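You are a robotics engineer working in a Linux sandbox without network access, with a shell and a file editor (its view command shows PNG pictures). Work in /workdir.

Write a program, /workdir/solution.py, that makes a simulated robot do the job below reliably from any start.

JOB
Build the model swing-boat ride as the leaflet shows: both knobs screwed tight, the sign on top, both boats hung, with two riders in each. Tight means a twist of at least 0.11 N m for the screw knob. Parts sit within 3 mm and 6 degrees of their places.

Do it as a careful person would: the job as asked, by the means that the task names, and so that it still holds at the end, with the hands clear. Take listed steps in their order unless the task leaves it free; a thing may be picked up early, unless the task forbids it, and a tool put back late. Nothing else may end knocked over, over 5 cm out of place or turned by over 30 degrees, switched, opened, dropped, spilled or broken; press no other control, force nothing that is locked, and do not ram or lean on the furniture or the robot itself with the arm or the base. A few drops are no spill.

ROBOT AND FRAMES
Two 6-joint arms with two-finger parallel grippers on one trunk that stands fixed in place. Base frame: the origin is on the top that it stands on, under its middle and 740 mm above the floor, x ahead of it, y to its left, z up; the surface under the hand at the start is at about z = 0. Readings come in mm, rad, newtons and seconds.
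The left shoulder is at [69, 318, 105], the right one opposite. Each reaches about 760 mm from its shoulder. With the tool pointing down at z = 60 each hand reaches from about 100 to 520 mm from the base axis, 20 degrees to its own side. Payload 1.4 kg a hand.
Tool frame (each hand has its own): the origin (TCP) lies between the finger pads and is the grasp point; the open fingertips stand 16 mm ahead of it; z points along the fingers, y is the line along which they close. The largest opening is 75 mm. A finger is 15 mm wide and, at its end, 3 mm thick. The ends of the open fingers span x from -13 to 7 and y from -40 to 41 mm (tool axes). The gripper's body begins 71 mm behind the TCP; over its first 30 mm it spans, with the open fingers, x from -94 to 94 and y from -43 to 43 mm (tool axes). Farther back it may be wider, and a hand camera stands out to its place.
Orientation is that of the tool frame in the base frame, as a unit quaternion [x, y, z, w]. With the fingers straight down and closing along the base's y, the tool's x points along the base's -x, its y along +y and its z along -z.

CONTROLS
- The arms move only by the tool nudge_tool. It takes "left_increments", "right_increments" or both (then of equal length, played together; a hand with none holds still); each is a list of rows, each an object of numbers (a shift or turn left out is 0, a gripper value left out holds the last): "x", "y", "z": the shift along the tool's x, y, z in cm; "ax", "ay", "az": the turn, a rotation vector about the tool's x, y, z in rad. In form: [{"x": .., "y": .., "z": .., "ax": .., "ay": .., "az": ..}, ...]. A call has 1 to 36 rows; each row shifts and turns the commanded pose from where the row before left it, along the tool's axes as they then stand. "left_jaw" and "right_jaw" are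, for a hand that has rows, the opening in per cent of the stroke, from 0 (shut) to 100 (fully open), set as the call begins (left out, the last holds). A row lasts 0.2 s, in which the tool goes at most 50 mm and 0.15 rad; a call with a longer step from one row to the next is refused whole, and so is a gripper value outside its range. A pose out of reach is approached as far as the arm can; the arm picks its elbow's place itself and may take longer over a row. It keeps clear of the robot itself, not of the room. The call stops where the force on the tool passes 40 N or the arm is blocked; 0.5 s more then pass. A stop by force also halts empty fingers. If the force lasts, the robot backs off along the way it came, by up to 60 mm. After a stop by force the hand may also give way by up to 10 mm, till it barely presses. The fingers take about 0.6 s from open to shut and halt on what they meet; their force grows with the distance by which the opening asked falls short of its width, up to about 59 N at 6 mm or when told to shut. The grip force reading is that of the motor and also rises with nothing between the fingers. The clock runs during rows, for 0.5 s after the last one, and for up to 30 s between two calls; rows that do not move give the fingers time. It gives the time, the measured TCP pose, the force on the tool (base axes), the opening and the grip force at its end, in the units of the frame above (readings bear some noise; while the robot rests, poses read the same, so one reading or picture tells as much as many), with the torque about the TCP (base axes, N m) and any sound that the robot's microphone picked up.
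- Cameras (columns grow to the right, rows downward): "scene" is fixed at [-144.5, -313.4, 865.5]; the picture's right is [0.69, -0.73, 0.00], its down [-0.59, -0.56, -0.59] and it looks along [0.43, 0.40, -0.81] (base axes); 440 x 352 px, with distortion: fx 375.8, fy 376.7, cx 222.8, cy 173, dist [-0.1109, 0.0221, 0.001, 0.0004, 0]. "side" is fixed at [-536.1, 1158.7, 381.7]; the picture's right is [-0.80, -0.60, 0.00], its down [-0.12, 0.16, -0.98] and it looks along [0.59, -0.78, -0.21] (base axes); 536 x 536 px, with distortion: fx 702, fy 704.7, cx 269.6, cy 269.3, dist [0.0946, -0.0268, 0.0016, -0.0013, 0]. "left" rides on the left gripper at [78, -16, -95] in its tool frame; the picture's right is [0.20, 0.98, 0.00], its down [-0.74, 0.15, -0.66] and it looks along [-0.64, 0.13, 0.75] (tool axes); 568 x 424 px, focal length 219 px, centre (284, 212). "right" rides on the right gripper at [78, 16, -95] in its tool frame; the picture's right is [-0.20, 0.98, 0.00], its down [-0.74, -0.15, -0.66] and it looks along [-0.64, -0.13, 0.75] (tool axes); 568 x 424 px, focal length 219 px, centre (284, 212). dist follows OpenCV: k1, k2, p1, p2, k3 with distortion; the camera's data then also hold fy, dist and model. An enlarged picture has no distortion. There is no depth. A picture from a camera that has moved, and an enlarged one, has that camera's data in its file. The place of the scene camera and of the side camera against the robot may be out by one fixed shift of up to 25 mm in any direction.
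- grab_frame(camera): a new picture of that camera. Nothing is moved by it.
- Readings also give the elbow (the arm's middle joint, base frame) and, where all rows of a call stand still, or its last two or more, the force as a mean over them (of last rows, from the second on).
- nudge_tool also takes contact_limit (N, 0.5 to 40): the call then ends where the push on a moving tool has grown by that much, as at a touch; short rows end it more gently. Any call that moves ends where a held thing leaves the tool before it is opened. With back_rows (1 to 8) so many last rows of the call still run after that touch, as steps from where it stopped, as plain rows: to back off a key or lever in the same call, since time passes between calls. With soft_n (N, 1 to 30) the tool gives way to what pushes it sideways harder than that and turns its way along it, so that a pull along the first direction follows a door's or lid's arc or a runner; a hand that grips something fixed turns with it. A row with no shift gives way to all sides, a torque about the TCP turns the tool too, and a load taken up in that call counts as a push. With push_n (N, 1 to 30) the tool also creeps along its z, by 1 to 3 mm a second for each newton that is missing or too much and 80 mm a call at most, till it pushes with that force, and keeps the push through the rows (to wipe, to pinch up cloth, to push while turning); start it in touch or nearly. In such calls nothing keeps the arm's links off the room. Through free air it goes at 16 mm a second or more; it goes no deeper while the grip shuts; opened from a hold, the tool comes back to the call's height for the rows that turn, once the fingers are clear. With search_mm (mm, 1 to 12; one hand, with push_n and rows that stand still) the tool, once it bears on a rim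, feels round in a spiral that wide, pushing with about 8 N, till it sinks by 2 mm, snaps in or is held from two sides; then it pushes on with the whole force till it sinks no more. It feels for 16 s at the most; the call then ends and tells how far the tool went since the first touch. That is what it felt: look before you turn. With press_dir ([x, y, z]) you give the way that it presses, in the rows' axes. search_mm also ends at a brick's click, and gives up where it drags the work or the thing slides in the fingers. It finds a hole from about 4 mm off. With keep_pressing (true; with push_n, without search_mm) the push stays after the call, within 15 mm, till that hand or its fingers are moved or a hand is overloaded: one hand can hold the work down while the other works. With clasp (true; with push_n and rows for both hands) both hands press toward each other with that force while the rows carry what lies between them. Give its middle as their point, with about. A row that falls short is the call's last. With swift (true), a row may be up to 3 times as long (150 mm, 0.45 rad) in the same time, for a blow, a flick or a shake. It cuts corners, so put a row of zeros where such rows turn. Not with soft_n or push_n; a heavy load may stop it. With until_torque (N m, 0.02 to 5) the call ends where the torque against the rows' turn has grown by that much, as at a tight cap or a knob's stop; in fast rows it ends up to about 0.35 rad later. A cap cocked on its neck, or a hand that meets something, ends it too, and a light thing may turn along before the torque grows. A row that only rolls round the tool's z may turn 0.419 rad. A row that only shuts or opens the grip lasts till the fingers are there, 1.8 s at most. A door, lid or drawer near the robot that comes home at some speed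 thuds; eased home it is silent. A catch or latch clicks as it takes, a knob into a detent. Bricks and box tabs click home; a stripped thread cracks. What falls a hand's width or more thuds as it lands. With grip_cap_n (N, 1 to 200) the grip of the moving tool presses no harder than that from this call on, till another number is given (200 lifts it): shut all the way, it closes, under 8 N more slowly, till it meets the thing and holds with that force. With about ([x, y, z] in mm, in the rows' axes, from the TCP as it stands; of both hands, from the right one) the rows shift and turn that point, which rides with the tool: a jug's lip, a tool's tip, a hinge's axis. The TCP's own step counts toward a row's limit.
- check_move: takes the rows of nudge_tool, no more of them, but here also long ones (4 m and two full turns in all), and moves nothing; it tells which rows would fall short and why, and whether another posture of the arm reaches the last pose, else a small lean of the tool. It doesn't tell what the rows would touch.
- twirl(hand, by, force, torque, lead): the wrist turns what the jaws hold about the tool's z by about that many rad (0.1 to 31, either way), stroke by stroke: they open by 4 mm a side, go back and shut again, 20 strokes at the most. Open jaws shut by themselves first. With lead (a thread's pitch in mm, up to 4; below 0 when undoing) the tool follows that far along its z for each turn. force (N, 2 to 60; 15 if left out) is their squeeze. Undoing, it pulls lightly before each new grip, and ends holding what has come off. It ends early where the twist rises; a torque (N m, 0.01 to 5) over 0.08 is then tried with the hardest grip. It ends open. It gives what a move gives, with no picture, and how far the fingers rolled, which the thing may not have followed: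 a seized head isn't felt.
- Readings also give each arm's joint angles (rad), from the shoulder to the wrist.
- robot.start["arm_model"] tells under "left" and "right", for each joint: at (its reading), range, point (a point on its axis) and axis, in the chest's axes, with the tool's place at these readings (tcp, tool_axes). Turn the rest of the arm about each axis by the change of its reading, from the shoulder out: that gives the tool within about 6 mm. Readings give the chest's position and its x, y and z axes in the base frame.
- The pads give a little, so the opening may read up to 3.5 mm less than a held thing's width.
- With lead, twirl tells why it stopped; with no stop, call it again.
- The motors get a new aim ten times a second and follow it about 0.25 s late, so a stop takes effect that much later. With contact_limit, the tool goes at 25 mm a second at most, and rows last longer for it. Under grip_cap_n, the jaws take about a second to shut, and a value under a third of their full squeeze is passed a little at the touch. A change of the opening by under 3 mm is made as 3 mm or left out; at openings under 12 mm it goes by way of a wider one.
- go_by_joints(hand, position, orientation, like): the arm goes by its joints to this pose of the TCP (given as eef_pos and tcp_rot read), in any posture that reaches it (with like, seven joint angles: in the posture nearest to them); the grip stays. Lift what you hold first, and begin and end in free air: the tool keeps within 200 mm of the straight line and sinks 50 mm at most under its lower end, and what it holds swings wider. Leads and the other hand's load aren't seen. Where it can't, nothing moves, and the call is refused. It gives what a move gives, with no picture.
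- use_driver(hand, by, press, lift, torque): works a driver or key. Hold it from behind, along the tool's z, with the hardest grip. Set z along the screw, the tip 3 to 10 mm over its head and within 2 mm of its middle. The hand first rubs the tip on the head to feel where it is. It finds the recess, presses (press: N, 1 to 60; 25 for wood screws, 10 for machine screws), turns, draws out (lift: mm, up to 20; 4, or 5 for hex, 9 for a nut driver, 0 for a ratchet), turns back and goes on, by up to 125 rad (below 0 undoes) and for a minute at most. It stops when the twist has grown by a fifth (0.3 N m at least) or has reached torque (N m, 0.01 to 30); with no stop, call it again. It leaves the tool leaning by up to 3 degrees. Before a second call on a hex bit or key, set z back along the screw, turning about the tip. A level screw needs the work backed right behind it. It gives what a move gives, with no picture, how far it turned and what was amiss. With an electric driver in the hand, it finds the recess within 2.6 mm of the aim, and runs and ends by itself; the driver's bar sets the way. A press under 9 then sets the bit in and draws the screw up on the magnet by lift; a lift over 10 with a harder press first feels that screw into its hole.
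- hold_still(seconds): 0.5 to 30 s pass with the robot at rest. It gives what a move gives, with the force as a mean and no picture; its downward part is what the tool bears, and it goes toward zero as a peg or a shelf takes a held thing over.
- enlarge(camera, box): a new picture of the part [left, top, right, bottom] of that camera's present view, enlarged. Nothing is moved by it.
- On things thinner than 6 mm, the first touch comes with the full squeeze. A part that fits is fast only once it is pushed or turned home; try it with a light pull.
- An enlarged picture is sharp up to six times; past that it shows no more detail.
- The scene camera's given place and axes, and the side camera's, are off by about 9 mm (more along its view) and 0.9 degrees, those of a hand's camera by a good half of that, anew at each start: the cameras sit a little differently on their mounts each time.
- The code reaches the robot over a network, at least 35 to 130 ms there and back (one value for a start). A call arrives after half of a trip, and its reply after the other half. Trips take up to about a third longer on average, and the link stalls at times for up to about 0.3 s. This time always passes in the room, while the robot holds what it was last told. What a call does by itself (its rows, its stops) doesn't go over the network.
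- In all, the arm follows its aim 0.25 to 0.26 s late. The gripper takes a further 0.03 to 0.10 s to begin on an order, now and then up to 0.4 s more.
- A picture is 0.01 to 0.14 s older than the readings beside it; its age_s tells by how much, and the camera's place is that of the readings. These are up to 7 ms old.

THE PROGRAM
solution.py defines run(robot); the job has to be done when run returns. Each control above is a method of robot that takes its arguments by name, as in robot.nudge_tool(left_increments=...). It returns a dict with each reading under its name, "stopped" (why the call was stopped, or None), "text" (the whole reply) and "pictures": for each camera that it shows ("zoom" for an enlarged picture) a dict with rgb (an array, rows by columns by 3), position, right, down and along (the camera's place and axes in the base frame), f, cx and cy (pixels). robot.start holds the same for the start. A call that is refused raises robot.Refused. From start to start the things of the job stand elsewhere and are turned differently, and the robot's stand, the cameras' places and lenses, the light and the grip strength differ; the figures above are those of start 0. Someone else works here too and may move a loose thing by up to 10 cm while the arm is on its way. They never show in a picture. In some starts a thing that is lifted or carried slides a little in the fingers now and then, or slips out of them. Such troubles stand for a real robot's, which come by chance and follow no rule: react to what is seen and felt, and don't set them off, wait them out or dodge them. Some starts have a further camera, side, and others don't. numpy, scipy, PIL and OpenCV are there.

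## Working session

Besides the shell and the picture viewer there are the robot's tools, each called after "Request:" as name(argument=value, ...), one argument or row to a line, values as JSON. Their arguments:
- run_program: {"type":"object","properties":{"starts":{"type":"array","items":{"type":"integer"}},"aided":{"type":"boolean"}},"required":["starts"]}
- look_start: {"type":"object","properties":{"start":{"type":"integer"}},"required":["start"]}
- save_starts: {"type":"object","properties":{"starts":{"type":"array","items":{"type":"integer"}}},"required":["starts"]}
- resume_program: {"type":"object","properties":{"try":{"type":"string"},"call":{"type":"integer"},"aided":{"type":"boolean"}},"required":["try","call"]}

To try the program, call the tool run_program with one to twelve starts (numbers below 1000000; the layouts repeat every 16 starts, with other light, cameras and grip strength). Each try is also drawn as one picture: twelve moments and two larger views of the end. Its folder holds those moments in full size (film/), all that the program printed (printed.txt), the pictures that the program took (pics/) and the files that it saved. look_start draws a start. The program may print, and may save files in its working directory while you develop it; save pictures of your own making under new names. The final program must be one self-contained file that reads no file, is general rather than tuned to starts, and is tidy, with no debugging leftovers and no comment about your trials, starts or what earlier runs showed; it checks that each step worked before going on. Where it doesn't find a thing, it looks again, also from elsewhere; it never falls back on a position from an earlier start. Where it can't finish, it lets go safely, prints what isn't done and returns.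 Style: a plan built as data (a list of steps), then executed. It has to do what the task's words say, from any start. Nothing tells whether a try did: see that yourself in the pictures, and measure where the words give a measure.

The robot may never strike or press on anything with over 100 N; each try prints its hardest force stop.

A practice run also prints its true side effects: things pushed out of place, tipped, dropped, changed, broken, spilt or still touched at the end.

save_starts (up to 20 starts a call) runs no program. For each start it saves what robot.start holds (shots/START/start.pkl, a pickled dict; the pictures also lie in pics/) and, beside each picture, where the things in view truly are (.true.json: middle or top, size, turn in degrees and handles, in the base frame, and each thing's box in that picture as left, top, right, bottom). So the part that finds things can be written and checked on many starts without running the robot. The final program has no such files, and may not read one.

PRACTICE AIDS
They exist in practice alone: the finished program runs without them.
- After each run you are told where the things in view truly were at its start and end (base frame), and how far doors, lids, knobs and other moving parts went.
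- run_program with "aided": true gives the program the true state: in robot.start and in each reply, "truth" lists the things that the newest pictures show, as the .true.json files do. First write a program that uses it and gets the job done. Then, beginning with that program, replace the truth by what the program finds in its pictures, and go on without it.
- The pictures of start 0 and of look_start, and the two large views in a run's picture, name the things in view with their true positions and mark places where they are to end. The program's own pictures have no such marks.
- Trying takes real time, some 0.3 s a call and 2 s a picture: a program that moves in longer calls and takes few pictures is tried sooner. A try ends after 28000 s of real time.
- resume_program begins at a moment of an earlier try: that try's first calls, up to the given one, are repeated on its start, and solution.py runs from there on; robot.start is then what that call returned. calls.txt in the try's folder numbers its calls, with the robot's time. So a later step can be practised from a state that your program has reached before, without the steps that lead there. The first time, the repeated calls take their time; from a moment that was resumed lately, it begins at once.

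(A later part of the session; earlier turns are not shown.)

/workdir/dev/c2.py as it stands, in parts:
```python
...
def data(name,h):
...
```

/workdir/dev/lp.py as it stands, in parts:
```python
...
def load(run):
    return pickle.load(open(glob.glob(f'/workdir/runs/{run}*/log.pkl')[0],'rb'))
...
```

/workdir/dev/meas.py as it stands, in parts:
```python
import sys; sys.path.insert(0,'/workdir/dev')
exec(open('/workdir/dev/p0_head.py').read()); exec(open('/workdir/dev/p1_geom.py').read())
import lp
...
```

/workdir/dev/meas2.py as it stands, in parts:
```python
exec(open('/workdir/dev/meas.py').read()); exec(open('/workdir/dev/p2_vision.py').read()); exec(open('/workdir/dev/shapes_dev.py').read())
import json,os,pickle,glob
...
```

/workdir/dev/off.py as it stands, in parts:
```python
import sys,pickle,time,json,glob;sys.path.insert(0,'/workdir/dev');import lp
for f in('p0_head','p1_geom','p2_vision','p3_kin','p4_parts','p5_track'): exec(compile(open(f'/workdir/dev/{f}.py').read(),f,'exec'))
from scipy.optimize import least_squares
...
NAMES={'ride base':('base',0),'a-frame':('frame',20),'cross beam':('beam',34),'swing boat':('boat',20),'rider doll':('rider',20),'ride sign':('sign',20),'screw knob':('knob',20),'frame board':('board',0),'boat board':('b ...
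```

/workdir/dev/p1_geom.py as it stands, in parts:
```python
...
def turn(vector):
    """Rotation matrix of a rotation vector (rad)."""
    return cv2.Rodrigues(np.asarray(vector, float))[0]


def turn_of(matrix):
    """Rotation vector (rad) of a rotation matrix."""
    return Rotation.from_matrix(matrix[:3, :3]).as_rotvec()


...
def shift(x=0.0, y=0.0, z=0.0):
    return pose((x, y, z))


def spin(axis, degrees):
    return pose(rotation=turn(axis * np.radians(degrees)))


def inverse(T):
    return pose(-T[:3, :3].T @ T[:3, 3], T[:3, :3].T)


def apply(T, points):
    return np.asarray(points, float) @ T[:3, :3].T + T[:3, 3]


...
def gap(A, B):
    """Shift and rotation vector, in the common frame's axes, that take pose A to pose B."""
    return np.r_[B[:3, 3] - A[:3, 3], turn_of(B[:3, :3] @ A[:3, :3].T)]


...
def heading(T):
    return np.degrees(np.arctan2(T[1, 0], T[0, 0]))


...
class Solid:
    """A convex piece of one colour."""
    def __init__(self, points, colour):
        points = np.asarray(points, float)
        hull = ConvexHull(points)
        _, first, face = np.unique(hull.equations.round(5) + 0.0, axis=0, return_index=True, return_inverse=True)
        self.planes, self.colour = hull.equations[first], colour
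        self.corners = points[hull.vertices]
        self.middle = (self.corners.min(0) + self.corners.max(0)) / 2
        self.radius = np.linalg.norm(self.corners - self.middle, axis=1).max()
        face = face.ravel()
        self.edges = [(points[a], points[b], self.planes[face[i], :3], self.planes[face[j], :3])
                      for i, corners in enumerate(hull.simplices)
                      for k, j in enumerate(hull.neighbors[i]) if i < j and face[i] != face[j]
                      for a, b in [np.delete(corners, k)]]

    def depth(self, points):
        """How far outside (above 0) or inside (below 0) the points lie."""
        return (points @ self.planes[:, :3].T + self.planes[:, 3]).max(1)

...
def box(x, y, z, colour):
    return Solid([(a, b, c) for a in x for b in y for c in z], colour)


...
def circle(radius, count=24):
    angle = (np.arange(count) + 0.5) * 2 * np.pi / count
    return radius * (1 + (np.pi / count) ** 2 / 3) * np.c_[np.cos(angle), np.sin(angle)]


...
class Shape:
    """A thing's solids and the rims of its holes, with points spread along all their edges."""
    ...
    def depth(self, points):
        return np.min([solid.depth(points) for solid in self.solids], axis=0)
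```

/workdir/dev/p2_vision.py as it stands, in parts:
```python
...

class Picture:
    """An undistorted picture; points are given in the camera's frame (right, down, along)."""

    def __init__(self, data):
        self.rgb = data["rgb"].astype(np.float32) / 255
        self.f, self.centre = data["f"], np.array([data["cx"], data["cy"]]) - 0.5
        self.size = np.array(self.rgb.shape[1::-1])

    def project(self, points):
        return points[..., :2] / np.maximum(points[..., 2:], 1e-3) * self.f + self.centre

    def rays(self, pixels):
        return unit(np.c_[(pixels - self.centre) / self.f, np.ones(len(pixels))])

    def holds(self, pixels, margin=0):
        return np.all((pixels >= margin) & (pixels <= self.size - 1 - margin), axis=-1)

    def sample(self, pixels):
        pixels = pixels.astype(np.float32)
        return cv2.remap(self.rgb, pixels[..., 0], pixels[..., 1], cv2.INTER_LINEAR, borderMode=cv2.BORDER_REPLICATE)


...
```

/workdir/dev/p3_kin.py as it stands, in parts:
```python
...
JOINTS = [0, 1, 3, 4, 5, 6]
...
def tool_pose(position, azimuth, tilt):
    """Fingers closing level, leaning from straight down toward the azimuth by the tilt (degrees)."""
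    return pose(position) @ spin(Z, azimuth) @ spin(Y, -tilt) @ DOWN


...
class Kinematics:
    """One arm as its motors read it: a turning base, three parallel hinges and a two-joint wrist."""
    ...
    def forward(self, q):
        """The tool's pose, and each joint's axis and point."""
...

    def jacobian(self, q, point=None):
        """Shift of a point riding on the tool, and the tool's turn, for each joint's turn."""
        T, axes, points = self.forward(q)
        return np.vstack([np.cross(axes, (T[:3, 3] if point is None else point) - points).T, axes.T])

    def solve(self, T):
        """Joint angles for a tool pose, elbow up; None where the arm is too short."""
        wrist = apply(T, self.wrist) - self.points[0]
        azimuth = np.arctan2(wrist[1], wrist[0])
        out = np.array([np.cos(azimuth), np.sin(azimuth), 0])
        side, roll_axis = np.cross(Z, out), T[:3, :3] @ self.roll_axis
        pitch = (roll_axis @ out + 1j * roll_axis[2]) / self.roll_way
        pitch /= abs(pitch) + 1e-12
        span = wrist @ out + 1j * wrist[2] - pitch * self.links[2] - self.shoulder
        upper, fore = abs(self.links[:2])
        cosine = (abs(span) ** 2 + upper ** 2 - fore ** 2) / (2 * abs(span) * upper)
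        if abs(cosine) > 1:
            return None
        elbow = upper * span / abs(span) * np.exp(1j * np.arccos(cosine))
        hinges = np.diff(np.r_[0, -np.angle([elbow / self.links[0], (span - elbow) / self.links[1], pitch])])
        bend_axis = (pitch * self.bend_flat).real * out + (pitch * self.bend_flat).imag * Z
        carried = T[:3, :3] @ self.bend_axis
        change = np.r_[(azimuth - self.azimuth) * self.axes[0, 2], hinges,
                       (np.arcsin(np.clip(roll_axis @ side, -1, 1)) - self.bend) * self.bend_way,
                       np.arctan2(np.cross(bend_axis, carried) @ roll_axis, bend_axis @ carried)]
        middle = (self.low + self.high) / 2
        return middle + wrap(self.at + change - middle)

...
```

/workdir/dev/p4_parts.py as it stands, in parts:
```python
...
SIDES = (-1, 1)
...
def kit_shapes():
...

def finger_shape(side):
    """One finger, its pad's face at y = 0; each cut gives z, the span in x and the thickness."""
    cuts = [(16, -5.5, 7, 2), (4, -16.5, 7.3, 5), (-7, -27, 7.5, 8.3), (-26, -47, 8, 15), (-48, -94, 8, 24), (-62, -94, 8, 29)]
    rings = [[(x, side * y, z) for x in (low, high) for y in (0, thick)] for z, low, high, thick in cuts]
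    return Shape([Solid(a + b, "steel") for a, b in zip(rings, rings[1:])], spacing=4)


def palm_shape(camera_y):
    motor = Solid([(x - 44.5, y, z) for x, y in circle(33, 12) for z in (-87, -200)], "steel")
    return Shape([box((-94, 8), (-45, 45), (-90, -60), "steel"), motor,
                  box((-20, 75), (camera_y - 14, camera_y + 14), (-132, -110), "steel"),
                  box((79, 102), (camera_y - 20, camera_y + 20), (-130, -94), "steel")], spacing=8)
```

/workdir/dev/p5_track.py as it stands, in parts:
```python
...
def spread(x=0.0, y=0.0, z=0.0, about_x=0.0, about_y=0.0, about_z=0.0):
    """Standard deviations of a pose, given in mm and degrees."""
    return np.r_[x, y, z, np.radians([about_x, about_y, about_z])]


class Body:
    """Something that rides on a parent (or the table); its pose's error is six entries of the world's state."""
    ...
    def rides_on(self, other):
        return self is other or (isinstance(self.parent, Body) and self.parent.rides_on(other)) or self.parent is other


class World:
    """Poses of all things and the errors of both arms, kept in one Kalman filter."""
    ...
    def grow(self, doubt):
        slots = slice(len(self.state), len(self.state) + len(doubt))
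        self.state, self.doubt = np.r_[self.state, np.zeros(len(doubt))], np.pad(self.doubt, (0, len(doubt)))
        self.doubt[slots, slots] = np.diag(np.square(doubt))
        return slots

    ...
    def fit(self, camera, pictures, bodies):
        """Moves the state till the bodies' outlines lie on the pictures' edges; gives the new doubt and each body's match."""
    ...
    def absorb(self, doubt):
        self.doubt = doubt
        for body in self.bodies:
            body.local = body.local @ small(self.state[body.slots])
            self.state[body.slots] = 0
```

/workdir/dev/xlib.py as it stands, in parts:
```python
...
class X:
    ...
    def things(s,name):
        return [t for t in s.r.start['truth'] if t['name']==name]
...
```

```bash
cd /workdir/dev; python3 - <<'E'
s=open('p4_parts.py').read()
a=s.index("def finger_shape");b=s.index("def palm_shape")
s=s[:a]+'''def finger_shape(side):
    """One finger, its pad at y = 0. A cut gives z, then x, inner y and outer y at its two edges."""
    cuts = [(15.8, -3.9, 0, 2, 6.1, 0, 2.7), (12, -8.4, 0, 4.4, 6.4, -0.2, 3.5), (-10.6, -28.2, 0.7, 6.1, 6.4, 0.6, 7.4),
            (-23.7, -42, 1.6, 10.1, 6.7, 1.4, 12.4), (-46.6, -77.4, 5, 14, 6.8, 2.7, 21.9), (-62, -94, 5, 20, 7, 3, 27)]
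    rings = [[(x, side * y, cut[0]) for x, *ys in (cut[1:4], cut[4:]) for y in ys] for cut in cuts]
    return Shape([Solid(a + b, "finger" if a[0][2] > -40 else "steel") for a, b in zip(rings, rings[1:])], spacing=2)


'''+s[b:]
open('p4_parts.py','w').write(s)
s=open('p1_geom.py').read()
a=s.index("        self.middle = (self.corners.min(0) + self.corners.max(0)) / 2\n        self.radius = np.linalg.norm(self.corners - self.middle, axis=1).max()\n\n    def depth(self, points):\n        return np.min")
s=s[:a]+'''        self.low, self.high = self.corners.min(0), self.corners.max(0)
        self.middle = (self.low + self.high) / 2
        self.radius = np.linalg.norm(self.corners - self.middle, axis=1).max()
        self.planes = np.vstack([solid.planes for solid in solids])
        self.firsts = np.cumsum([0] + [len(solid.planes) for solid in solids[:-1]])
        probes = np.vstack([self.corners, self.points])
        self.probes = probes[np.unique(probes // 2.5, axis=0, return_index=True)[1]]

    def distance(self, points, cap):
        """How far the nearest of the points is from the shape, up to the cap; below 0 inside."""
        near = points[np.all((points > self.low - cap) & (points < self.high + cap), axis=1)]
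        if not len(near):
            return cap
        return min(cap, np.maximum.reduceat(near @ self.planes[:, :3].T + self.planes[:, 3], self.firsts, axis=1).min())


def apart(first, A, second, B, cap):
    """Distance between two shapes at the poses A and B, up to the cap."""
    T = inverse(A) @ B
    cap = first.distance(apply(T, second.probes), cap)
    return second.distance(apply(inverse(T), first.probes), cap) if cap > 0 else cap
'''
open('p1_geom.py','w').write(s)
s=open('p5_track.py').read()
s=s.replace('''        return self is other or (isinstance(self.parent, Body) and self.parent.rides_on(other)) or self.parent is other
''','''        return self is other or (self.parent is not None and self.parent.rides_on(other))
''')
open('p5_track.py','w').write(s)
E
cat > p6_arm.py <<'E'


# ---------------------------------------------------------------- the arms

STROKE = 75.0
OFFSET_DOUBT = np.radians([2.5, 0.6, 0.7, 2.5, 1.3, 1.4])
SLACK = np.radians([0.14, 0.03, 0.0, 0.03, 0.075, 0.055])
SAG = np.radians([0, 0.2, -0.05, 0.33, 0.7, 0]) / 100
STICKING = np.radians([0.3, 0.55, 0.58, 0.5, 0.35, 0.4])
GRIPPER_MIDDLE = (-40, 0, -90)
ELBOW_LIMIT = np.radians(128)
ROW_KEYS = ("x", "y", "z", "ax", "ay", "az")


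class Arm:
    """An arm's readings, its last command, and where its tool truly is by the errors learnt from pictures."""

    def __init__(self, world, name, start):
        self.world, self.name = world, name
        self.kin = Kinematics(start["arm_model"][name], start["chest position"])
        self.kin.high[2] = min(self.kin.high[2], ELBOW_LIMIT)
        self.mount = Body(world, "mount", None, None, pose(self.kin.points[0]), spread(10, 6, 4, 0.4, 1.2))
        self.offsets, self.stray = world.grow(OFFSET_DOUBT), world.grow(np.zeros(6))
        self.q, self.slack, self.sticking, self.way = None, np.zeros(6), STICKING.copy(), np.zeros(6)
        self.cache, self.held = (None, None), None
        self.fingers = [Body(world, "finger", finger_shape(side), self, np.eye(4), spread()) for side in SIDES]
        self.read(start)
        self.command = self.q
        lens = start["pictures"][name]
        mounted = inverse(self.kin.forward(self.q)[0]) @ camera_pose(lens)
        self.camera = Body(world, "camera", None, self, mounted, spread(4, 4, 8, 0.6, 0.6, 0.6))
        self.palm = Body(world, "palm", palm_shape(mounted[1, 3]), self, np.eye(4), spread())

    def read(self, reply):
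        T = pose(reply[self.name + "_eef_pos"], Rotation.from_quat(reply[self.name + "_tcp_rot"]).as_matrix())
        q = self.kin.solve(T)
        if q is None:
            q = np.array(reply[self.name + "_joint angles"])[JOINTS]
        if self.q is not None and abs(q - self.q).max() > 0.002:
            self.slack = np.clip(self.slack - (q - self.q), -SLACK, SLACK)
            self.forget(0.08, min(0.9, np.exp(-4 * abs(q - self.q).max())))
        self.q, self.width = q, reply[self.name + "_gripper_width"]
        self.force = np.array(reply[self.name + "_contact_force"])
        self.grip_force = reply[self.name + "_finger_force"]
        for finger, side in zip(self.fingers, SIDES):
            finger.local = shift(y=side * self.width / 2)

    def forget(self, degrees, kept=0.0):
        """Lets the joints' passing errors fade; new ones of this size take their place."""
        world, slots = self.world, self.stray
        world.state[slots] *= kept
        world.doubt[slots, :] *= kept
        world.doubt[:, slots] *= kept
        world.doubt[slots, slots] += np.eye(6) * np.radians(degrees) ** 2 * (1 - kept ** 2)

    def error(self, q):
        """True less read joint angles, leaving out what passes."""
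        return self.world.state[self.offsets] - SAG * self.kin.jacobian(q, None, GRIPPER_MIDDLE)[2]

    def frames(self):
        key = self.q.tobytes() + self.world.state[self.mount.slots.start:self.stray.stop].tobytes() + self.mount.local.tobytes()
        if self.cache[0] != key:
            self.cache = key, self.chain(self.q, self.slack + self.world.state[self.stray])
        return self.cache[1]

    def chain(self, q, passing=0.0):
        """True tool pose, joint axes and joint points at these readings."""
        T, axes, points = self.kin.forward(q + self.error(q) + passing)
        M = self.mount.pose @ shift(*-self.kin.points[0])
        return M @ T, axes @ M[:3, :3].T, apply(M, points)

    @property
    def pose(self):
        return self.frames()[0]

    def motions(self):
        _, axes, points = self.frames()
        G = self.mount.motions()
        G[:, self.offsets] = G[:, self.stray] = np.vstack([np.cross(points, axes).T, axes.T])
        return G

    def rides_on(self, other):
        return self is other

    def joints_for(self, T):
        """Readings at which the tool truly stands at T; None out of reach."""
        q = self.kin.solve(pose(self.kin.points[0]) @ inverse(self.mount.pose) @ T)
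        return None if q is None else q - self.error(q)

    def joints_near(self, T):
        """The same for a pose close by, where the errors just seen still hold."""
        there, here = self.joints_for(T), self.joints_for(self.pose)
        if there is None or here is None:
            raise Setback(f"the {self.name} arm is out of reach")
        return self.q + there - here

    def rows(self, commands):
        """Rows of nudge_tool that lead the command through these joint angles."""
        poses = [self.kin.forward(q)[0] for q in [self.command, *commands]]
        steps = [inverse(A) @ B for A, B in zip(poses, poses[1:])]
        self.command = commands[-1]
        return [dict(zip(ROW_KEYS, np.r_[step[:3, 3] / 10, turn_of(step)].tolist())) for step in steps]

    def balls(self, q):
        """Centres and radii of balls that cover the arm (first rows) and the gripper (last four)."""
        T, _, points = self.kin.forward(q)
        joints = np.vstack([points[0] * [1, 1, 0], points[1:4], apply(T, self.kin.wrist)])
        links = [np.linspace(a, b, count, endpoint=False) for a, b, count in zip(joints, joints[1:], (2, 6, 6, 2))]
        gripper = apply(T, [(-44, 0, -150), (-44, 0, -80), (-8, 0, -18), (88, 0, -112)])
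        return np.vstack([*links, gripper]), np.r_[50, 50, [36] * 14, 38, 58, 42, 32]
E
python3 - <<'E'
s=open('/workdir/dev/p3_kin.py').read()
a=s.index("    def jacobian");b=s.index("    def solve")
s=s[:a]+'''    def jacobian(self, q, point=None, on_tool=(0, 0, 0)):
        """Shift of a point riding on the tool, and the tool's turn, for each joint's turn."""
        T, axes, points = self.forward(q)
        return np.vstack([np.cross(axes, (apply(T, on_tool) if point is None else point) - points).T, axes.T])

'''+s[b:]
open('/workdir/dev/p3_kin.py','w').write(s)
s=open('/workdir/dev/p2_vision.py').read()
s=s.replace('''class Picture:''','''def camera_pose(data):
    return pose(data["position"], Rotation.from_matrix(np.c_[data["right"], data["down"], data["along"]]).as_matrix())


class Picture:''')
open('/workdir/dev/p2_vision.py','w').write(s)
E
sed -i "s/'p4_parts','p5_track')/'p4_parts','p5_track','p6_arm')/" off.py
cat > c9.py <<'E'
exec(open('/workdir/dev/off.py').read())
S=kit_shapes()
def run(name,N=14):
    log=lp.load(name);W=World();things=[];st=log[0][2];rng=np.random.default_rng(0)
    arms={h:Arm(W,h,st) for h in('left','right')}
    for t in st['truth']:
        if t['name'] in NAMES:
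            k,z=NAMES[t['name']];things.append(Body(W,k,S[k],None,shift(*t['centre'][:2],z)@spin(Z,t['yaw']),spread(1,1,.05,.02,.02,.5)))
    cnt={'left':0,'right':0}
    for n,kw,r in log:
        if 'left_eef_pos' in r:
            for a in arms.values(): a.read(r)
        if n=='grab_frame' and cnt[kw['camera']]<N:
            h=kw['camera'];a=arms[h];cnt[h]+=1;t0=time.time();C0=a.camera.pose
            doubt,m=W.fit(a.camera,[Picture(r['pictures'][h])],things+(a.fingers if cnt[h]<5 else []));W.absorb(doubt)
            e=gap(C0,a.camera.pose)
            if cnt[h] in(1,2,3,4,6,9,14): print(h,cnt[h],round(time.time()-t0,2),'innov',e[:3],np.degrees(e[3:]),'eye',a.camera.local[:3,3],'match',np.mean(list(m.values())).round(2),[round(m.get(f,0),2) for f in a.fingers])
for n in sys.argv[1:]: run(n)
print([(o[0],o[1],o[3][:3,3]) for o in pickle.load(open('/tmp/c4.pkl','rb'))[::3]])
E
export OMP_NUM_THREADS=1; python3 c9.py 008_start1 008_start8
```

```text
left 1 0.19 innov [ 7.01  4.73 -1.35] [0.95 3.1  1.22] eye [ 73.67 -12.32 -88.44] match 0.88 [np.float64(0.93), np.float64(0.84)]
left 2 0.15 innov [ 5.53 -0.46 -3.44] [-0.34 -0.95  0.01] eye [ 73.59 -12.41 -88.44] match 0.82 [np.float64(0.81), np.float64(0.69)]
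left 3 0.09 innov [ 0.01  0.46 -0.56] [0.23 0.35 0.01] eye [ 73.62 -12.12 -88.42] match 0.82 [np.float64(0.8), np.float64(0.82)]
left 4 0.15 innov [ 0.13 -0.28 -0.69] [ 0.03 -0.24  0.25] eye [ 73.72 -11.94 -88.38] match 0.82 [np.float64(0.93), np.float64(0.57)]
left 6 0.08 innov [ 0.35 -0.07  0.18] [-0.09  0.07 -0.12] eye [ 73.81 -11.77 -88.34] match 0.84 [0, 0]
left 9 0.08 innov [-0.76  0.72  0.09] [0.07 0.1  0.  ] eye [ 73.86 -11.83 -88.34] match 0.85 [0, 0]
left 14 0.09 innov [ 0.24 -0.18 -0.21] [-0.01  0.03  0.09] eye [ 73.94 -11.83 -88.28] match 0.86 [0, 0]
right 1 0.34 innov [-4.62  3.05 -7.23] [ 1.1  -1.98 -0.02] eye [ 77.76  18.15 -89.11] match 0.75 [np.float64(0.88), np.float64(0.85)]
right 2 0.14 innov [-0.34  0.08  0.18] [ 0.19  0.01 -0.18] eye [ 77.77  18.13 -89.16] match 0.67 [np.float64(0.83), np.float64(0.84)]
right 3 0.13 innov [0.24 1.   0.33] [ 0.02 -0.01 -0.08] eye [ 77.76  18.01 -89.29] match 0.77 [np.float64(0.8), np.float64(0.89)]
right 4 0.13 innov [-0.34 -1.11  0.61] [-0.06 -0.04  0.1 ] eye [ 77.85  17.91 -89.19] match 0.72 [np.float64(0.81), np.float64(0.68)]
right 6 0.12 innov [0.76 0.78 0.39] [-0.06  0.34  0.03] eye [ 78.13  17.82 -88.92] match 0.76 [0, 0]
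right 9 0.1 innov [0.42 0.21 0.56] [ 0.08 -0.02  0.11] eye [ 78.17  17.9  -88.85] match 0.82 [0, 0]
right 14 0.12 innov [ 0.32 -0.59  0.23] [-0.06 -0.04 -0.07] eye [ 78.15  18.09 -88.87] match 0.78 [0, 0]
left 1 0.09 innov [0. 0. 0.] [0. 0. 0.] eye [ 77.86 -16.3  -95.11] match nan [0, 0]
left 2 0.09 innov [0. 0. 0.] [0. 0. 0.] eye [ 77.86 -16.3  -95.11] match nan [0, 0]
left 3 0.11 innov [0. 0. 0.] [0. 0. 0.] eye [ 77.86 -16.3  -95.11] match nan [0, 0]
left 4 0.1 innov [0. 0. 0.] [0. 0. 0.] eye [ 77.86 -16.3  -95.11] match nan [0, 0]
left 6 0.08 innov [0. 0. 0.] [0. 0. 0.] eye [ 77.86 -16.3  -95.11] match nan [0, 0]
left 9 0.11 innov [0. 0. 0.] [0. 0. 0.] eye [ 77.86 -16.3  -95.11] match nan [0, 0]
left 14 0.14 innov [0. 0. 0.] [0. 0. 0.] eye [ 77.86 -16.3  -95.11] match nan [0, 0]
right 1 0.15 innov [0. 0. 0.] [0. 0. 0.] eye [ 77.04  14.84 -95.17] match nan [0, 0]
right 2 0.14 innov [0. 0. 0.] [0. 0. 0.] eye [ 77.04  14.84 -95.17] match nan [0, 0]
right 3 0.14 innov [0. 0. 0.] [0. 0. 0.] eye [ 77.04  14.84 -95.17] match nan [0, 0]
right 4 0.12 innov [0. 0. 0.] [0. 0. 0.] eye [ 77.04  14.84 -95.17] match nan [0, 0]
right 6 0.07 innov [-1.71  0.66 -0.24] [ 0.08 -0.01  0.09] eye [  79.64   12.4  -100.1 ] match 0.98 [0, 0]
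right 9 0.06 innov [0. 0. 0.] [0. 0. 0.] eye [  79.64   12.4  -100.1 ] match nan [0, 0]
right 14 0.08 innov [0. 0. 0.] [0. 0. 0.] eye [  79.64   12.4  -100.1 ] match nan [0, 0]
[('008_start1', 'left', array([ 73.53, -15.18, -88.72])), ('008_start1', 'right', array([ 77.45,  16.48, -88.73])), ('008_start8', 'left', array([  81.2 ,  -13.84, -103.61])), ('008_start8', 'right', array([  84.05,   11.43, -107.63])), ('008_start12', 'left', array([ 71.87, -16.36, -85.75])), ('008_start12', 'right', array([ 85.37,  18.06, -99.76]))]
numpy/_core/fromnumeric.py:3860: RuntimeWarning: Mean of empty slice.
  return _methods._mean(a, axis=axis, dtype=dtype,
numpy/_core/_methods.py:144: RuntimeWarning: invalid value encountered in scalar divide
  ret = ret.dtype.type(ret / rcount)
```

```bash
cd /workdir/dev; python3 - <<'E'
s=open('p4_parts.py').read()
a=s.index("def palm_shape")
s=s[:a]+'''def palm_shape():
    motor = Solid([(x - 44.5, y, z) for x, y in circle(33, 12) for z in (-87, -200)], "steel")
    return Shape([box((-94, 8), (-45, 45), (-90, -60), "steel"), motor,
                  box((-20, 65), (-25, 25), (-134, -112), "steel")], spacing=8)


def camera_shape():
    return Shape([box((-20, 20), (-20, 20), (-34, -1), "steel")], spacing=8)
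'''
open('p4_parts.py','w').write(s)
s=open('p6_arm.py').read()
s=s.replace('Body(world, "camera", None,','Body(world, "camera", camera_shape(),').replace("palm_shape(mounted[1, 3])","palm_shape()")
open('p6_arm.py','w').write(s)
E
export OMP_NUM_THREADS=1; python3 c9.py 008_start8 008_start12 | cut -c1-130
```

```text
left 1 0.2 innov [-8.56  3.63  3.8 ] [ 0.47 -5.04 -2.93] eye [  81.65  -14.54 -102.94] match 0.82 [np.float64(0.83), np.float64(0.
left 2 0.12 innov [-0.72 -0.05 -0.1 ] [-0.11 -0.06  0.08] eye [  81.53  -14.82 -103.06] match 0.84 [np.float64(0.92), np.float64(0
left 3 0.1 innov [-1.94 -2.14 -0.96] [-0.39  0.42 -0.  ] eye [  81.38  -15.03 -103.13] match 0.81 [np.float64(0.82), np.float64(0.
left 4 0.1 innov [-0.46 -1.78 -1.73] [-0.17  0.08  0.22] eye [  81.21  -15.38 -103.23] match 0.79 [np.float64(0.93), np.float64(0.
left 6 0.08 innov [-0.42  0.22  0.21] [ 0.19 -0.    0.07] eye [  81.27  -15.61 -103.11] match 0.65 [0, 0]
left 9 0.1 innov [-0.32 -0.33 -0.47] [0.08 0.05 0.01] eye [  81.3   -15.74 -103.04] match 0.73 [0, 0]
left 14 0.07 innov [-0.15 -0.06 -0.05] [-0.01  0.06 -0.  ] eye [  81.22  -15.83 -103.11] match 0.78 [0, 0]
right 1 0.33 innov [13.65 -7.55 11.29] [-3.7  -0.12  0.53] eye [  83.06    9.24 -105.81] match 0.73 [np.float64(0.83), np.float64(
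right 2 0.19 innov [ 2.55 -0.63  1.97] [-0.5  -0.19  0.31] eye [  82.8     9.82 -105.8 ] match 0.8 [np.float64(0.82), np.float64(0
right 3 0.12 innov [-0.1   0.66 -0.03] [-0.13  0.03  0.01] eye [  82.67   10.06 -105.85] match 0.81 [np.float64(0.91), np.float64(
right 4 0.11 innov [-0.09  0.35  0.31] [ 0.08 -0.01  0.  ] eye [  82.74    9.89 -105.89] match 0.8 [np.float64(0.83), np.float64(0
right 6 0.07 innov [-0.31 -0.06 -0.49] [-0.12 -0.01 -0.06] eye [  82.78    9.98 -105.84] match 0.93 [0, 0]
right 9 0.08 innov [ 0.23 -0.07 -0.23] [-0.04 -0.06  0.03] eye [  82.82    9.94 -105.83] match 0.88 [0, 0]
right 14 0.11 innov [-0.36 -0.25  0.16] [-0.01  0.06  0.09] eye [  82.84   10.03 -105.88] match 0.74 [0, 0]
left 1 0.2 innov [ 5.47  0.72 -8.22] [-1.35 -0.2  -0.59] eye [ 71.78 -18.14 -84.92] match 0.89 [np.float64(0.82), np.float64(0.85)
left 2 0.14 innov [ 1.23  0.52 -3.  ] [ 1.29 -0.58  0.17] eye [ 71.81 -18.5  -84.79] match 0.87 [np.float64(0.98), np.float64(0.85
left 3 0.09 innov [ 0.93  1.49 -0.31] [-0.21 -0.15  0.16] eye [ 71.94 -18.51 -84.68] match 0.71 [np.float64(0.78), np.float64(0.86
left 4 0.09 innov [ 0.95  0.78 -0.54] [-0.04 -0.02  0.05] eye [ 72.   -18.45 -84.63] match 0.63 [np.float64(0.9), np.float64(0.82)
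left 6 0.08 innov [-0.71  1.05 -0.04] [-0.08  0.02  0.02] eye [ 72.02 -18.55 -84.58] match 0.61 [0, 0]
left 9 0.07 innov [-0.08  0.02 -0.09] [-0.07 -0.01  0.05] eye [ 72.04 -18.56 -84.57] match 0.77 [0, 0]
left 14 0.07 innov [0.14 0.24 0.03] [0.03 0.03 0.15] eye [ 72.07 -18.6  -84.55] match 0.69 [0, 0]
right 1 0.2 innov [ -8.45 -17.65   4.17] [ 0.17  2.1  -1.91] eye [  87.26   17.33 -100.33] match 0.83 [np.float64(0.78), np.float6
right 2 0.13 innov [ 5.45  0.39 -1.27] [ 0.52 -0.38  0.23] eye [  87.17   17.18 -100.37] match 0.86 [np.float64(0.88), np.float64(
right 3 0.12 innov [ 0.94 -1.27 -3.23] [-0.32 -0.31  0.4 ] eye [  87.43   17.07 -100.  ] match 0.82 [np.float64(0.74), np.float64(
right 4 0.15 innov [0.2  0.29 0.06] [-0.04  0.11 -0.05] eye [  87.46   16.88 -100.06] match 0.84 [np.float64(0.84), np.float64(0.7
right 6 0.12 innov [-0.02  0.21 -0.36] [-0.09  0.02 -0.  ] eye [  87.38   17.09 -100.12] match 0.79 [0, 0]
right 9 0.08 innov [-0.08  0.2  -0.31] [ 0.16  0.1  -0.16] eye [  87.44   16.92 -100.08] match 0.74 [0, 0]
right 14 0.12 innov [0.13 0.06 0.07] [-0.01 -0.14 -0.01] eye [  87.42   16.97 -100.07] match 0.77 [0, 0]
[('008_start1', 'left', array([ 73.53, -15.18, -88.72])), ('008_start1', 'right', array([ 77.45,  16.48, -88.73])), ('008_start8',
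```

```bash
cd /workdir/dev; cat > p7_plan.py <<'E'


# ---------------------------------------------------------------- planning

MAST = np.linspace((0, 0, 0), (-90, 15, 300), 8), 55.0


class Setback(Exception):
    """A step did not work out; the message says how."""


class Grip:
    """A way to hold a thing: the pads, `bite` mm ahead of the TCP, close on a point of it."""

    def __init__(self, point, azimuth, tilt, bite, width, opening, merit=0.0):
        self.point, self.azimuth, self.tilt = np.array(point, float), azimuth, tilt
        self.width, self.opening, self.merit = width, opening, merit
        self.pose = tool_pose(point, azimuth, tilt) @ shift(z=-bite)


class Space:
    """The free room round one arm, with everything else standing as it does now."""

    def __init__(self, arm, other, fixtures, skip=()):
        self.arm = arm
        bodies = [body for body in arm.world.bodies if body.shape and body not in skip and not body.rides_on(arm)]
        self.obstacles = [(body.shape, body.pose) for body in bodies] + fixtures
        self.middles = np.array([apply(T, shape.middle) for shape, T in self.obstacles])
        self.radii = np.array([shape.radius for shape, _ in self.obstacles])
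        centres, radii = other.balls(other.q) if other else (np.zeros((0, 3)), [])
        self.robot = np.vstack([centres, MAST[0]]), np.r_[radii, np.full(len(MAST[0]), MAST[1])]
        self.load = arm.held and arm.held not in skip and (arm.held.shape, arm.held.local)

    def hand_room(self, T, width, cap):
        arm = self.arm
        moving = [(finger.shape, shift(y=side * width / 2)) for finger, side in zip(arm.fingers, SIDES)]
        moving += [(arm.palm.shape, np.eye(4)), (arm.camera.shape, arm.camera.local)] + ([self.load] if self.load else [])
        for shape, local in moving:
            A = T @ local
            gaps = np.linalg.norm(self.middles - apply(A, shape.middle), axis=1) - self.radii - shape.radius
            for k in np.flatnonzero(gaps < cap):
                cap = apart(*self.obstacles[k], shape, A, cap)
                if cap <= 0:
                    return cap
        return cap

    def arm_room(self, q):
        """Distance of the arm from the robot's other parts and of its links from the things."""
        centres, radii = self.arm.balls(q)
        between_balls = lambda a, ra, b, rb: (np.linalg.norm(a[:, None] - b, axis=2) - ra[:, None] - rb).min()
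        room = min(between_balls(centres[2:], radii[2:], *self.robot),
                   between_balls(centres[-4:], radii[-4:], centres[:7], radii[:7]), 30)
        links = centres[3:-4]
        for k in np.flatnonzero(np.linalg.norm(self.middles[:, None] - links, axis=2).min(1) < self.radii + 50):
            shape, T = self.obstacles[k]
            room = min(room, shape.distance(apply(inverse(T), links), 70) - 40)
        return room

    def room(self, q, width, cap):
        if self.arm.kin.room(q) < 0.015:
            return -1.0
        cap = min(cap, self.arm_room(q))
        return cap if cap <= 0 else self.hand_room(self.arm.chain(q)[0], width, cap)

    def passable(self, a, b, width, margin):
        """Whether the straight way between two postures keeps the margin."""
        length = abs(b - a) @ self.arm.levers(a)
        done = 0.0
        while done < length:
            room = self.room(a + (b - a) * done / length, width, margin + 20)
            if room < margin:
                return False
            done += max(5.0, 1.5 * (room - margin / 2))
        return True

    def route(self, goal, width):
        """Postures that lead from the present one to the goal; two trees grow toward each other."""
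        start, kin = self.arm.q, self.arm.kin
        ends = min(self.room(q, width, 25) for q in (start, goal))
        random = np.random.default_rng(0)
        for margin in (min(14.0, 0.8 * ends), min(7.0, 0.6 * ends)):
            trees = [[start]], [[goal]]
            if self.passable(start, goal, width, margin):
                return [goal]
            for trial in range(250):
                own, other = trees[trial % 2], trees[1 - trial % 2]
                path = own[random.integers(len(own))]
                T = self.arm.chain(path[-1])[0]
                step = random.normal([0, 0, 60], [45, 45, 40]) * random.uniform(0.4, 1.6)
                q = self.arm.joints_for(pose(step) @ T @ spin(Y, -random.uniform(-10, 25)))
                if q is None:
                    continue
                q = np.clip(q, kin.low + 0.06, kin.high - 0.06)
                if self.room(q, width, margin + 1) < margin or not self.passable(path[-1], q, width, margin):
                    continue
                own.append(path + [q])
                for meeting in sorted(other, key=lambda p: -self.arm.chain(p[-1])[0][2, 3])[:2]:
                    if self.passable(q, meeting[-1], width, margin):
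                        whole = own[-1] + meeting[::-1]
                        return self.shortened(whole[::-1] if trial % 2 else whole, width, margin)[1:]
        raise Setback(f"the {self.arm.name} arm finds no free way")

    def shortened(self, path, width, margin):
        for skip in range(len(path) - 2, 0, -1):
            if self.passable(path[skip - 1], path[skip + 1], width, margin):
                del path[skip]
        return path

    def merit(self, poses, widths, least):
        """How good a series of tool poses is by its room, or None where one can't be taken."""
        postures = [self.arm.joints_for(T) for T in poses]
        joint_room = min(self.arm.kin.room(q) for q in postures)
        if joint_room < 0.05:
            return None
        room = 8.0
        for q, width in zip(postures, widths):
            room = self.room(q, width, room)
            if room < least:
                return None
        stretch = max(0.0, 0.9 - min(q[2] for q in postures))
        return np.log(room) + np.log(min(joint_room, 0.22)) / 2 - stretch


def grips_for(kind):
    """The ways in which each kind of part can be held."""
    all_round = range(0, 360, 10)
    if kind == "frame":
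        return [Grip((0, 0, 122), a, t, 3, 12, 36, -abs(t) / 50) for a in (90, 270) for t in range(-30, 51, 5)]
    if kind == "beam":
        return [Grip((0, 0, 0), a, t, 8, 18, 40, -abs(t) / 80) for a in (0, 180) for t in range(-35, 51, 5)]
    if kind == "knob":
        return [Grip((0, 0, 15), a, t, 8, 26, 46, -abs(t - 10) / 60) for a in all_round for t in range(-30, 51, 10)]
    if kind == "sign":
        return ([Grip((0, 0, 20), a, t, 4, 6, 30, -abs(t) / 80) for a in (0, 180) for t in range(-35, 56, 5)]
                + [Grip((0, 0, 16), a, t, 5, 68, STROKE, -0.7 - abs(t) / 80) for a in (90, 270) for t in range(-35, 56, 5)])
    if kind == "boat":
        return [Grip((0, 0, 128), a, t, 10, 7.6, 17, -abs(t) / 80) for a in (90, 270) for t in range(-35, 61, 5)]
    return [Grip((0, 0, 14), a, t, 11, 18, 27, -abs(t) / 200) for a in all_round for t in range(-35, 76, 5)]
E
cat >> p6_arm.py <<'E'

    def levers(self, q):
        """About how far (mm) the hand goes for a radian of each joint."""
        return np.linalg.norm(self.kin.jacobian(q)[:3], axis=0) * 0.6 + 60
E
sed -i "s/'p6_arm')/'p6_arm','p7_plan')/" off.py
cat > f1.py <<'E'
exec(open('/workdir/dev/off.py').read())
S=kit_shapes()
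def setup(n):
    st=pickle.load(open(f'/workdir/shots/{n}/start.pkl','rb'));W=World();arms={h:Arm(W,h,st) for h in('left','right')};th={}
    tr={}
    for f in glob.glob(f'/workdir/shots/{n}/pics/*.true.json'):
        for t in json.load(open(f))['things']: tr[(t['name'],tuple(t['centre']))]=t
    B={t['name']:shift(*t['centre'][:2],0)@spin(Z,t['yaw']) for t in tr.values()}
    FB,BB=B['frame board'],B['boat board']
    L=[('board',FB),('board',BB),('base',B['ride base'])]+[('frame',FB@shift(x,75,20)) for x in(-30,70)]+[('knob',FB@shift(x,-40,20)) for x in(-30,70)]+[('beam',FB@shift(0,-110,34))]
    L+=[('boat',BB@shift(x,70,20)) for x in(-70,30)]+[('rider',BB@shift(x,-100,20)) for x in(-85,-30,25,80)]+[('sign',BB@shift(0,-35,20))]
    for k,T in L: th.setdefault(k,[]).append(Body(W,k,S[k],None,T,spread()))
    for h,s in(('left',1),('right',-1)):
        arms[h].q=arms[h].kin.solve(tool_pose((60,s*620,260),s*90,40))
    far=max(apply(b.pose,b.shape.corners)[:,0].max() for b in th['board'])
    fix=[(Shape([box((-400,800),(-1000,1000),(-50,0),'')],spacing=200),np.eye(4)),(Shape([box((0,100),(-150,500),(0,300),'')],spacing=100),shift(far+10,0,0)@spin(Y,25))]
    return W,arms,th,fix
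def best(W,arms,fix,thing,goals,turns,lift):
    out={}
    for h,a in arms.items():
        sp=Space(a,arms['left' if h=='right' else 'right'],fix,[thing]);pk={};pl={}
        for g in grips_for(thing.kind):
            T=thing.pose@g.pose;m=sp.merit([T,shift(z=lift)@T],[g.opening]*2,1)
            if m is not None: pk[g.azimuth,g.tilt,g.width]=m+g.merit
            Ts=[G@g.pose for G in goals];m=sp.merit(Ts,[g.opening]+[g.width]*(len(Ts)-1),1)
            if m is not None: pl[g.azimuth,g.tilt,g.width]=m
        c=[(m+pl[k2],k,k2[0]) for k,m in pk.items() for t in turns for k2 in[((k[0]+t)%360,)+k[1:]] if k2 in pl]
        out[h]=(max(c) if c else None,len(pk),len(pl),max([(v,k) for k,v in pl.items()]) if pl else None)
    return out
def show(o): return ' '.join(h[0].upper()+(f"{v[0][0]:.1f}/a{v[0][1][0]}>{v[0][2]}t{v[0][1][1]}"+('w' if v[0][1][2]==68 else '') if v[0] else ('-' if v[1] else '')+(f"[pl a{v[3][1][0]}t{v[3][1][1]}]" if v[2] else 'x')) for h,v in o.items())
if __name__=='__main__':
  for n in map(int,sys.argv[1:]):
    W,arms,th,fix=setup(n);B=th['base'][0].pose;print('start',n,B[:2,3],round(heading(B)));t0=time.time()
    def do(thing,goal,ups,turns,lift=35,tag=''):
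        o=best(W,arms,fix,thing,[goal]+[goal@shift(*u) for u in ups],turns,lift);thing.local=goal;return f'{tag or thing.kind}: {show(o)}'
    print('  ',*[do(f,B@shift(s*100,0,22),[(0,0,30)],[0,180]) for f,s in zip(th['frame'],(1,-1))],do(th['beam'][0],B@shift(0,0,163),[(0,0,30)],[0,180]),sep=' | ')
    print('  ',*[do(f,B@shift(s*100,0,169),[(0,0,25)],range(0,360,10)) for f,s in zip(th['knob'],(1,-1))],do(th['sign'][0],B@shift(0,0,169),[(0,0,22)],[0]),sep=' | ')
    print('  ',*[do(f,B@shift(s*50,0,53),[(0,0,20),(0,35,20)],[0]) for f,s in zip(th['boat'],(-1,1))],sep=' | ')
    for r,(s,v) in zip(th['rider'],((-1,1),(-1,-1),(1,1),(1,-1))): print('    ',do(r,B@shift(s*50,v*29,53+21.8-6),[(0,0,14)],range(0,360,10),tag='far' if v>0 else 'near'),end=' |')
    print(round(time.time()-t0))
E
export OMP_NUM_THREADS=1; (python3 f1.py 0 1 2 3 4 5 6 7 > /tmp/a.txt & python3 f1.py 8 9 10 11 12 13 14 15 > /tmp/b.txt; wait); cat /tmp/a.txt /tmp/b.txt
```

```text
start 0 [338. 174.] -79
   | frame: L2.1/a90>90t25 R[pl a90t50] | frame: L2.3/a90>90t15 Rx | beam: L1.5/a180>180t-15 R[pl a180t50]
   | knob: L1.9/a240>20t30 R[pl a180t50] | knob: L1.3/a200>300t-30 Rx | sign: L1.8/a0>0t40 R-[pl a180t55]
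   | boat: L0.4/a90>90t40 R-x | boat: L0.0/a90>90t60 R0.1/a90>90t50
     far: L1.6/a350>90t0 R-x |     near: L0.3/a280>300t-10 R-x |     far: L1.1/a130>110t-5 R-x |     near: L0.6/a130>280t-20 R1.0/a160>250t-20 |14
start 1 [274. 270.] -81
   | frame: L2.1/a90>90t25 R[pl a90t50] | frame: L2.3/a90>90t15 Rx | beam: L-x Rx
   | knob: L1.9/a60>20t30 R[pl a180t50] | knob: L1.4/a40>70t30 Rx | sign: L-0.5/a90>90t15w R-x
   | boat: L0.4/a90>90t30 R-x | boat: L0.4/a90>90t35 R-x
     far: L1.6/a350>80t-5 R-x |     near: L-x R-x |     far: L1.6/a310>100t-5 R-x |     near: L-x R-0.1/a70>270t-30 |14
start 2 [336.  77.] -89
   | frame: L2.0/a90>90t30 R[pl a90t50] | frame: L2.3/a90>90t15 Rx | beam: L[pl a0t50] R[pl a180t50]
   | knob: L1.2/a190>160t-30 R[pl a190t50] | knob: L1.4/a150>190t-30 R1.6/a140>170t50 | sign: L1.8/a0>0t35 R-[pl a180t55]
   | boat: L-0.4/a90>90t60 R-0.4/a90>90t55 | boat: L[pl a90t60] R0.4/a90>90t40
     far: L1.2/a130>90t0 R-x |     near: L1.0/a260>300t-15 R0.9/a100>270t-15 |     far: L-x R-x |     near: L-[pl a280t-15] R1.1/a100>260t-20 |11
start 3 [325. 174.] -90
   | frame: L2.2/a90>90t20 R[pl a90t50] | frame: L2.3/a90>90t15 Rx | beam: L1.2/a180>180t-20 R[pl a180t50]
   | knob: L1.9/a220>20t30 R[pl a200t50] | knob: L1.2/a190>310t-30 Rx | sign: L1.2/a0>0t45 R-[pl a180t55]
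   | boat: L0.4/a90>90t40 R-x | boat: L-0.4/a90>90t60 R-0.2/a90>90t55
     far: L1.6/a350>90t0 R-x |     near: L-x R-x |     far: L1.1/a270>110t-5 R-x |     near: L-0.1/a140>290t-10 R1.1/a100>270t-15 |13
start 4 [285. 182.] -89
   | frame: L2.2/a90>90t20 R[pl a90t50] | frame: L2.3/a90>90t15 Rx | beam: L1.1/a180>180t-25 R[pl a180t50]
   | knob: L1.9/a20>20t20 R[pl a200t50] | knob: L1.4/a200>70t30 Rx | sign: L1.2/a0>0t45 R-[pl a180t55]
   | boat: L0.4/a90>90t35 R-x | boat: L-0.0/a90>90t55 R-0.2/a90>90t55
     far: L1.6/a290>100t-5 R-x |     near: L-x R-x |     far: L1.4/a130>110t-5 R-x |     near: L0.5/a140>280t-10 R1.2/a160>270t-15 |14
start 5 [297. 271.] -97
   | frame: L2.1/a90>90t25 Rx | frame: L2.2/a90>90t20 Rx | beam: L-x Rx
   | knob: L1.8/a230>100t20 R[pl a200t50] | knob: L1.8/a220>80t20 Rx | sign: L-0.4/a90>90t15w R-[pl a180t55]
   | boat: L0.4/a90>90t35 R-x | boat: L0.2/a90>90t40 R-x
     far: L1.6/a350>90t0 R-x |     near: L-x R-x |     far: L1.6/a340>90t0 R-x |     near: L-x R-x |15
start 6 [263. 163.] -107
   | frame: L2.2/a90>90t20 Rx | frame: L2.3/a90>90t15 Rx | beam: L-x R[pl a180t50]
   | knob: L1.9/a40>20t30 R[pl a200t50] | knob: L1.6/a0>80t20 Rx | sign: L-0.7/a90>90t40w R-[pl a180t55]
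   | boat: L-0.4/a90>90t45 R-x | boat: L[pl a90t40] R-x
     far: L1.6/a300>90t0 R-x |     near: L-x R-x |     far: L0.6/a260>120t-15 R-x |     near: L-x R1.2/a110>290t-15 |13
start 7 [308. 291.] -67
   | frame: L2.0/a90>90t30 R[pl a90t50] | frame: L2.2/a90>90t20 Rx | beam: L-[pl a0t35] Rx
   | knob: L1.9/a240>20t20 R[pl a120t50] | knob: L1.9/a230>80t20 Rx | sign: L-0.5/a90>90t15w R-x
   | boat: L0.4/a90>90t30 R-x | boat: L0.5/a90>90t45 R-x
     far: L1.6/a350>90t0 R-x |     near: L-x R-x |     far: L1.6/a330>90t0 R-x |     near: L0.5/a280>290t-10 R-x |15
start 8 [229. 178.] -91
   | frame: L2.2/a90>90t20 R[pl a90t50] | frame: L2.2/a90>90t15 Rx | beam: L-[pl a0t35] R[pl a180t50]
   | knob: L2.0/a50>20t20 R[pl a200t50] | knob: L-[pl a70t30] R[pl a160t50] | sign: L-0.6/a90>90t45w R-[pl a180t55]
   | boat: L0.3/a90>90t35 R-x | boat: L0.1/a90>90t55 R-x
     far: L1.6/a280>80t-5 R-x |     near: L-x R-x |     far: L1.6/a270>100t-5 R-x |     near: L-[pl a280t0] R1.1/a140>280t-20 |14Traceback (most recent call last):
  File "/workdir/dev/f1.py", line 33, in <module>
    W,arms,th,fix=setup(n);B=th['base'][0].pose;print('start',n,B[:2,3],round(heading(B)));t0=time.time()
                  ~~~~~^^^
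  File "/workdir/dev/f1.py", line 8, in setup
    B={t['name']:shift(*t['centre'][:2],0)@spin(Z,t['yaw']) for t in tr.values()}
                                                  ~^^^^^^^
KeyError: 'yaw'
```

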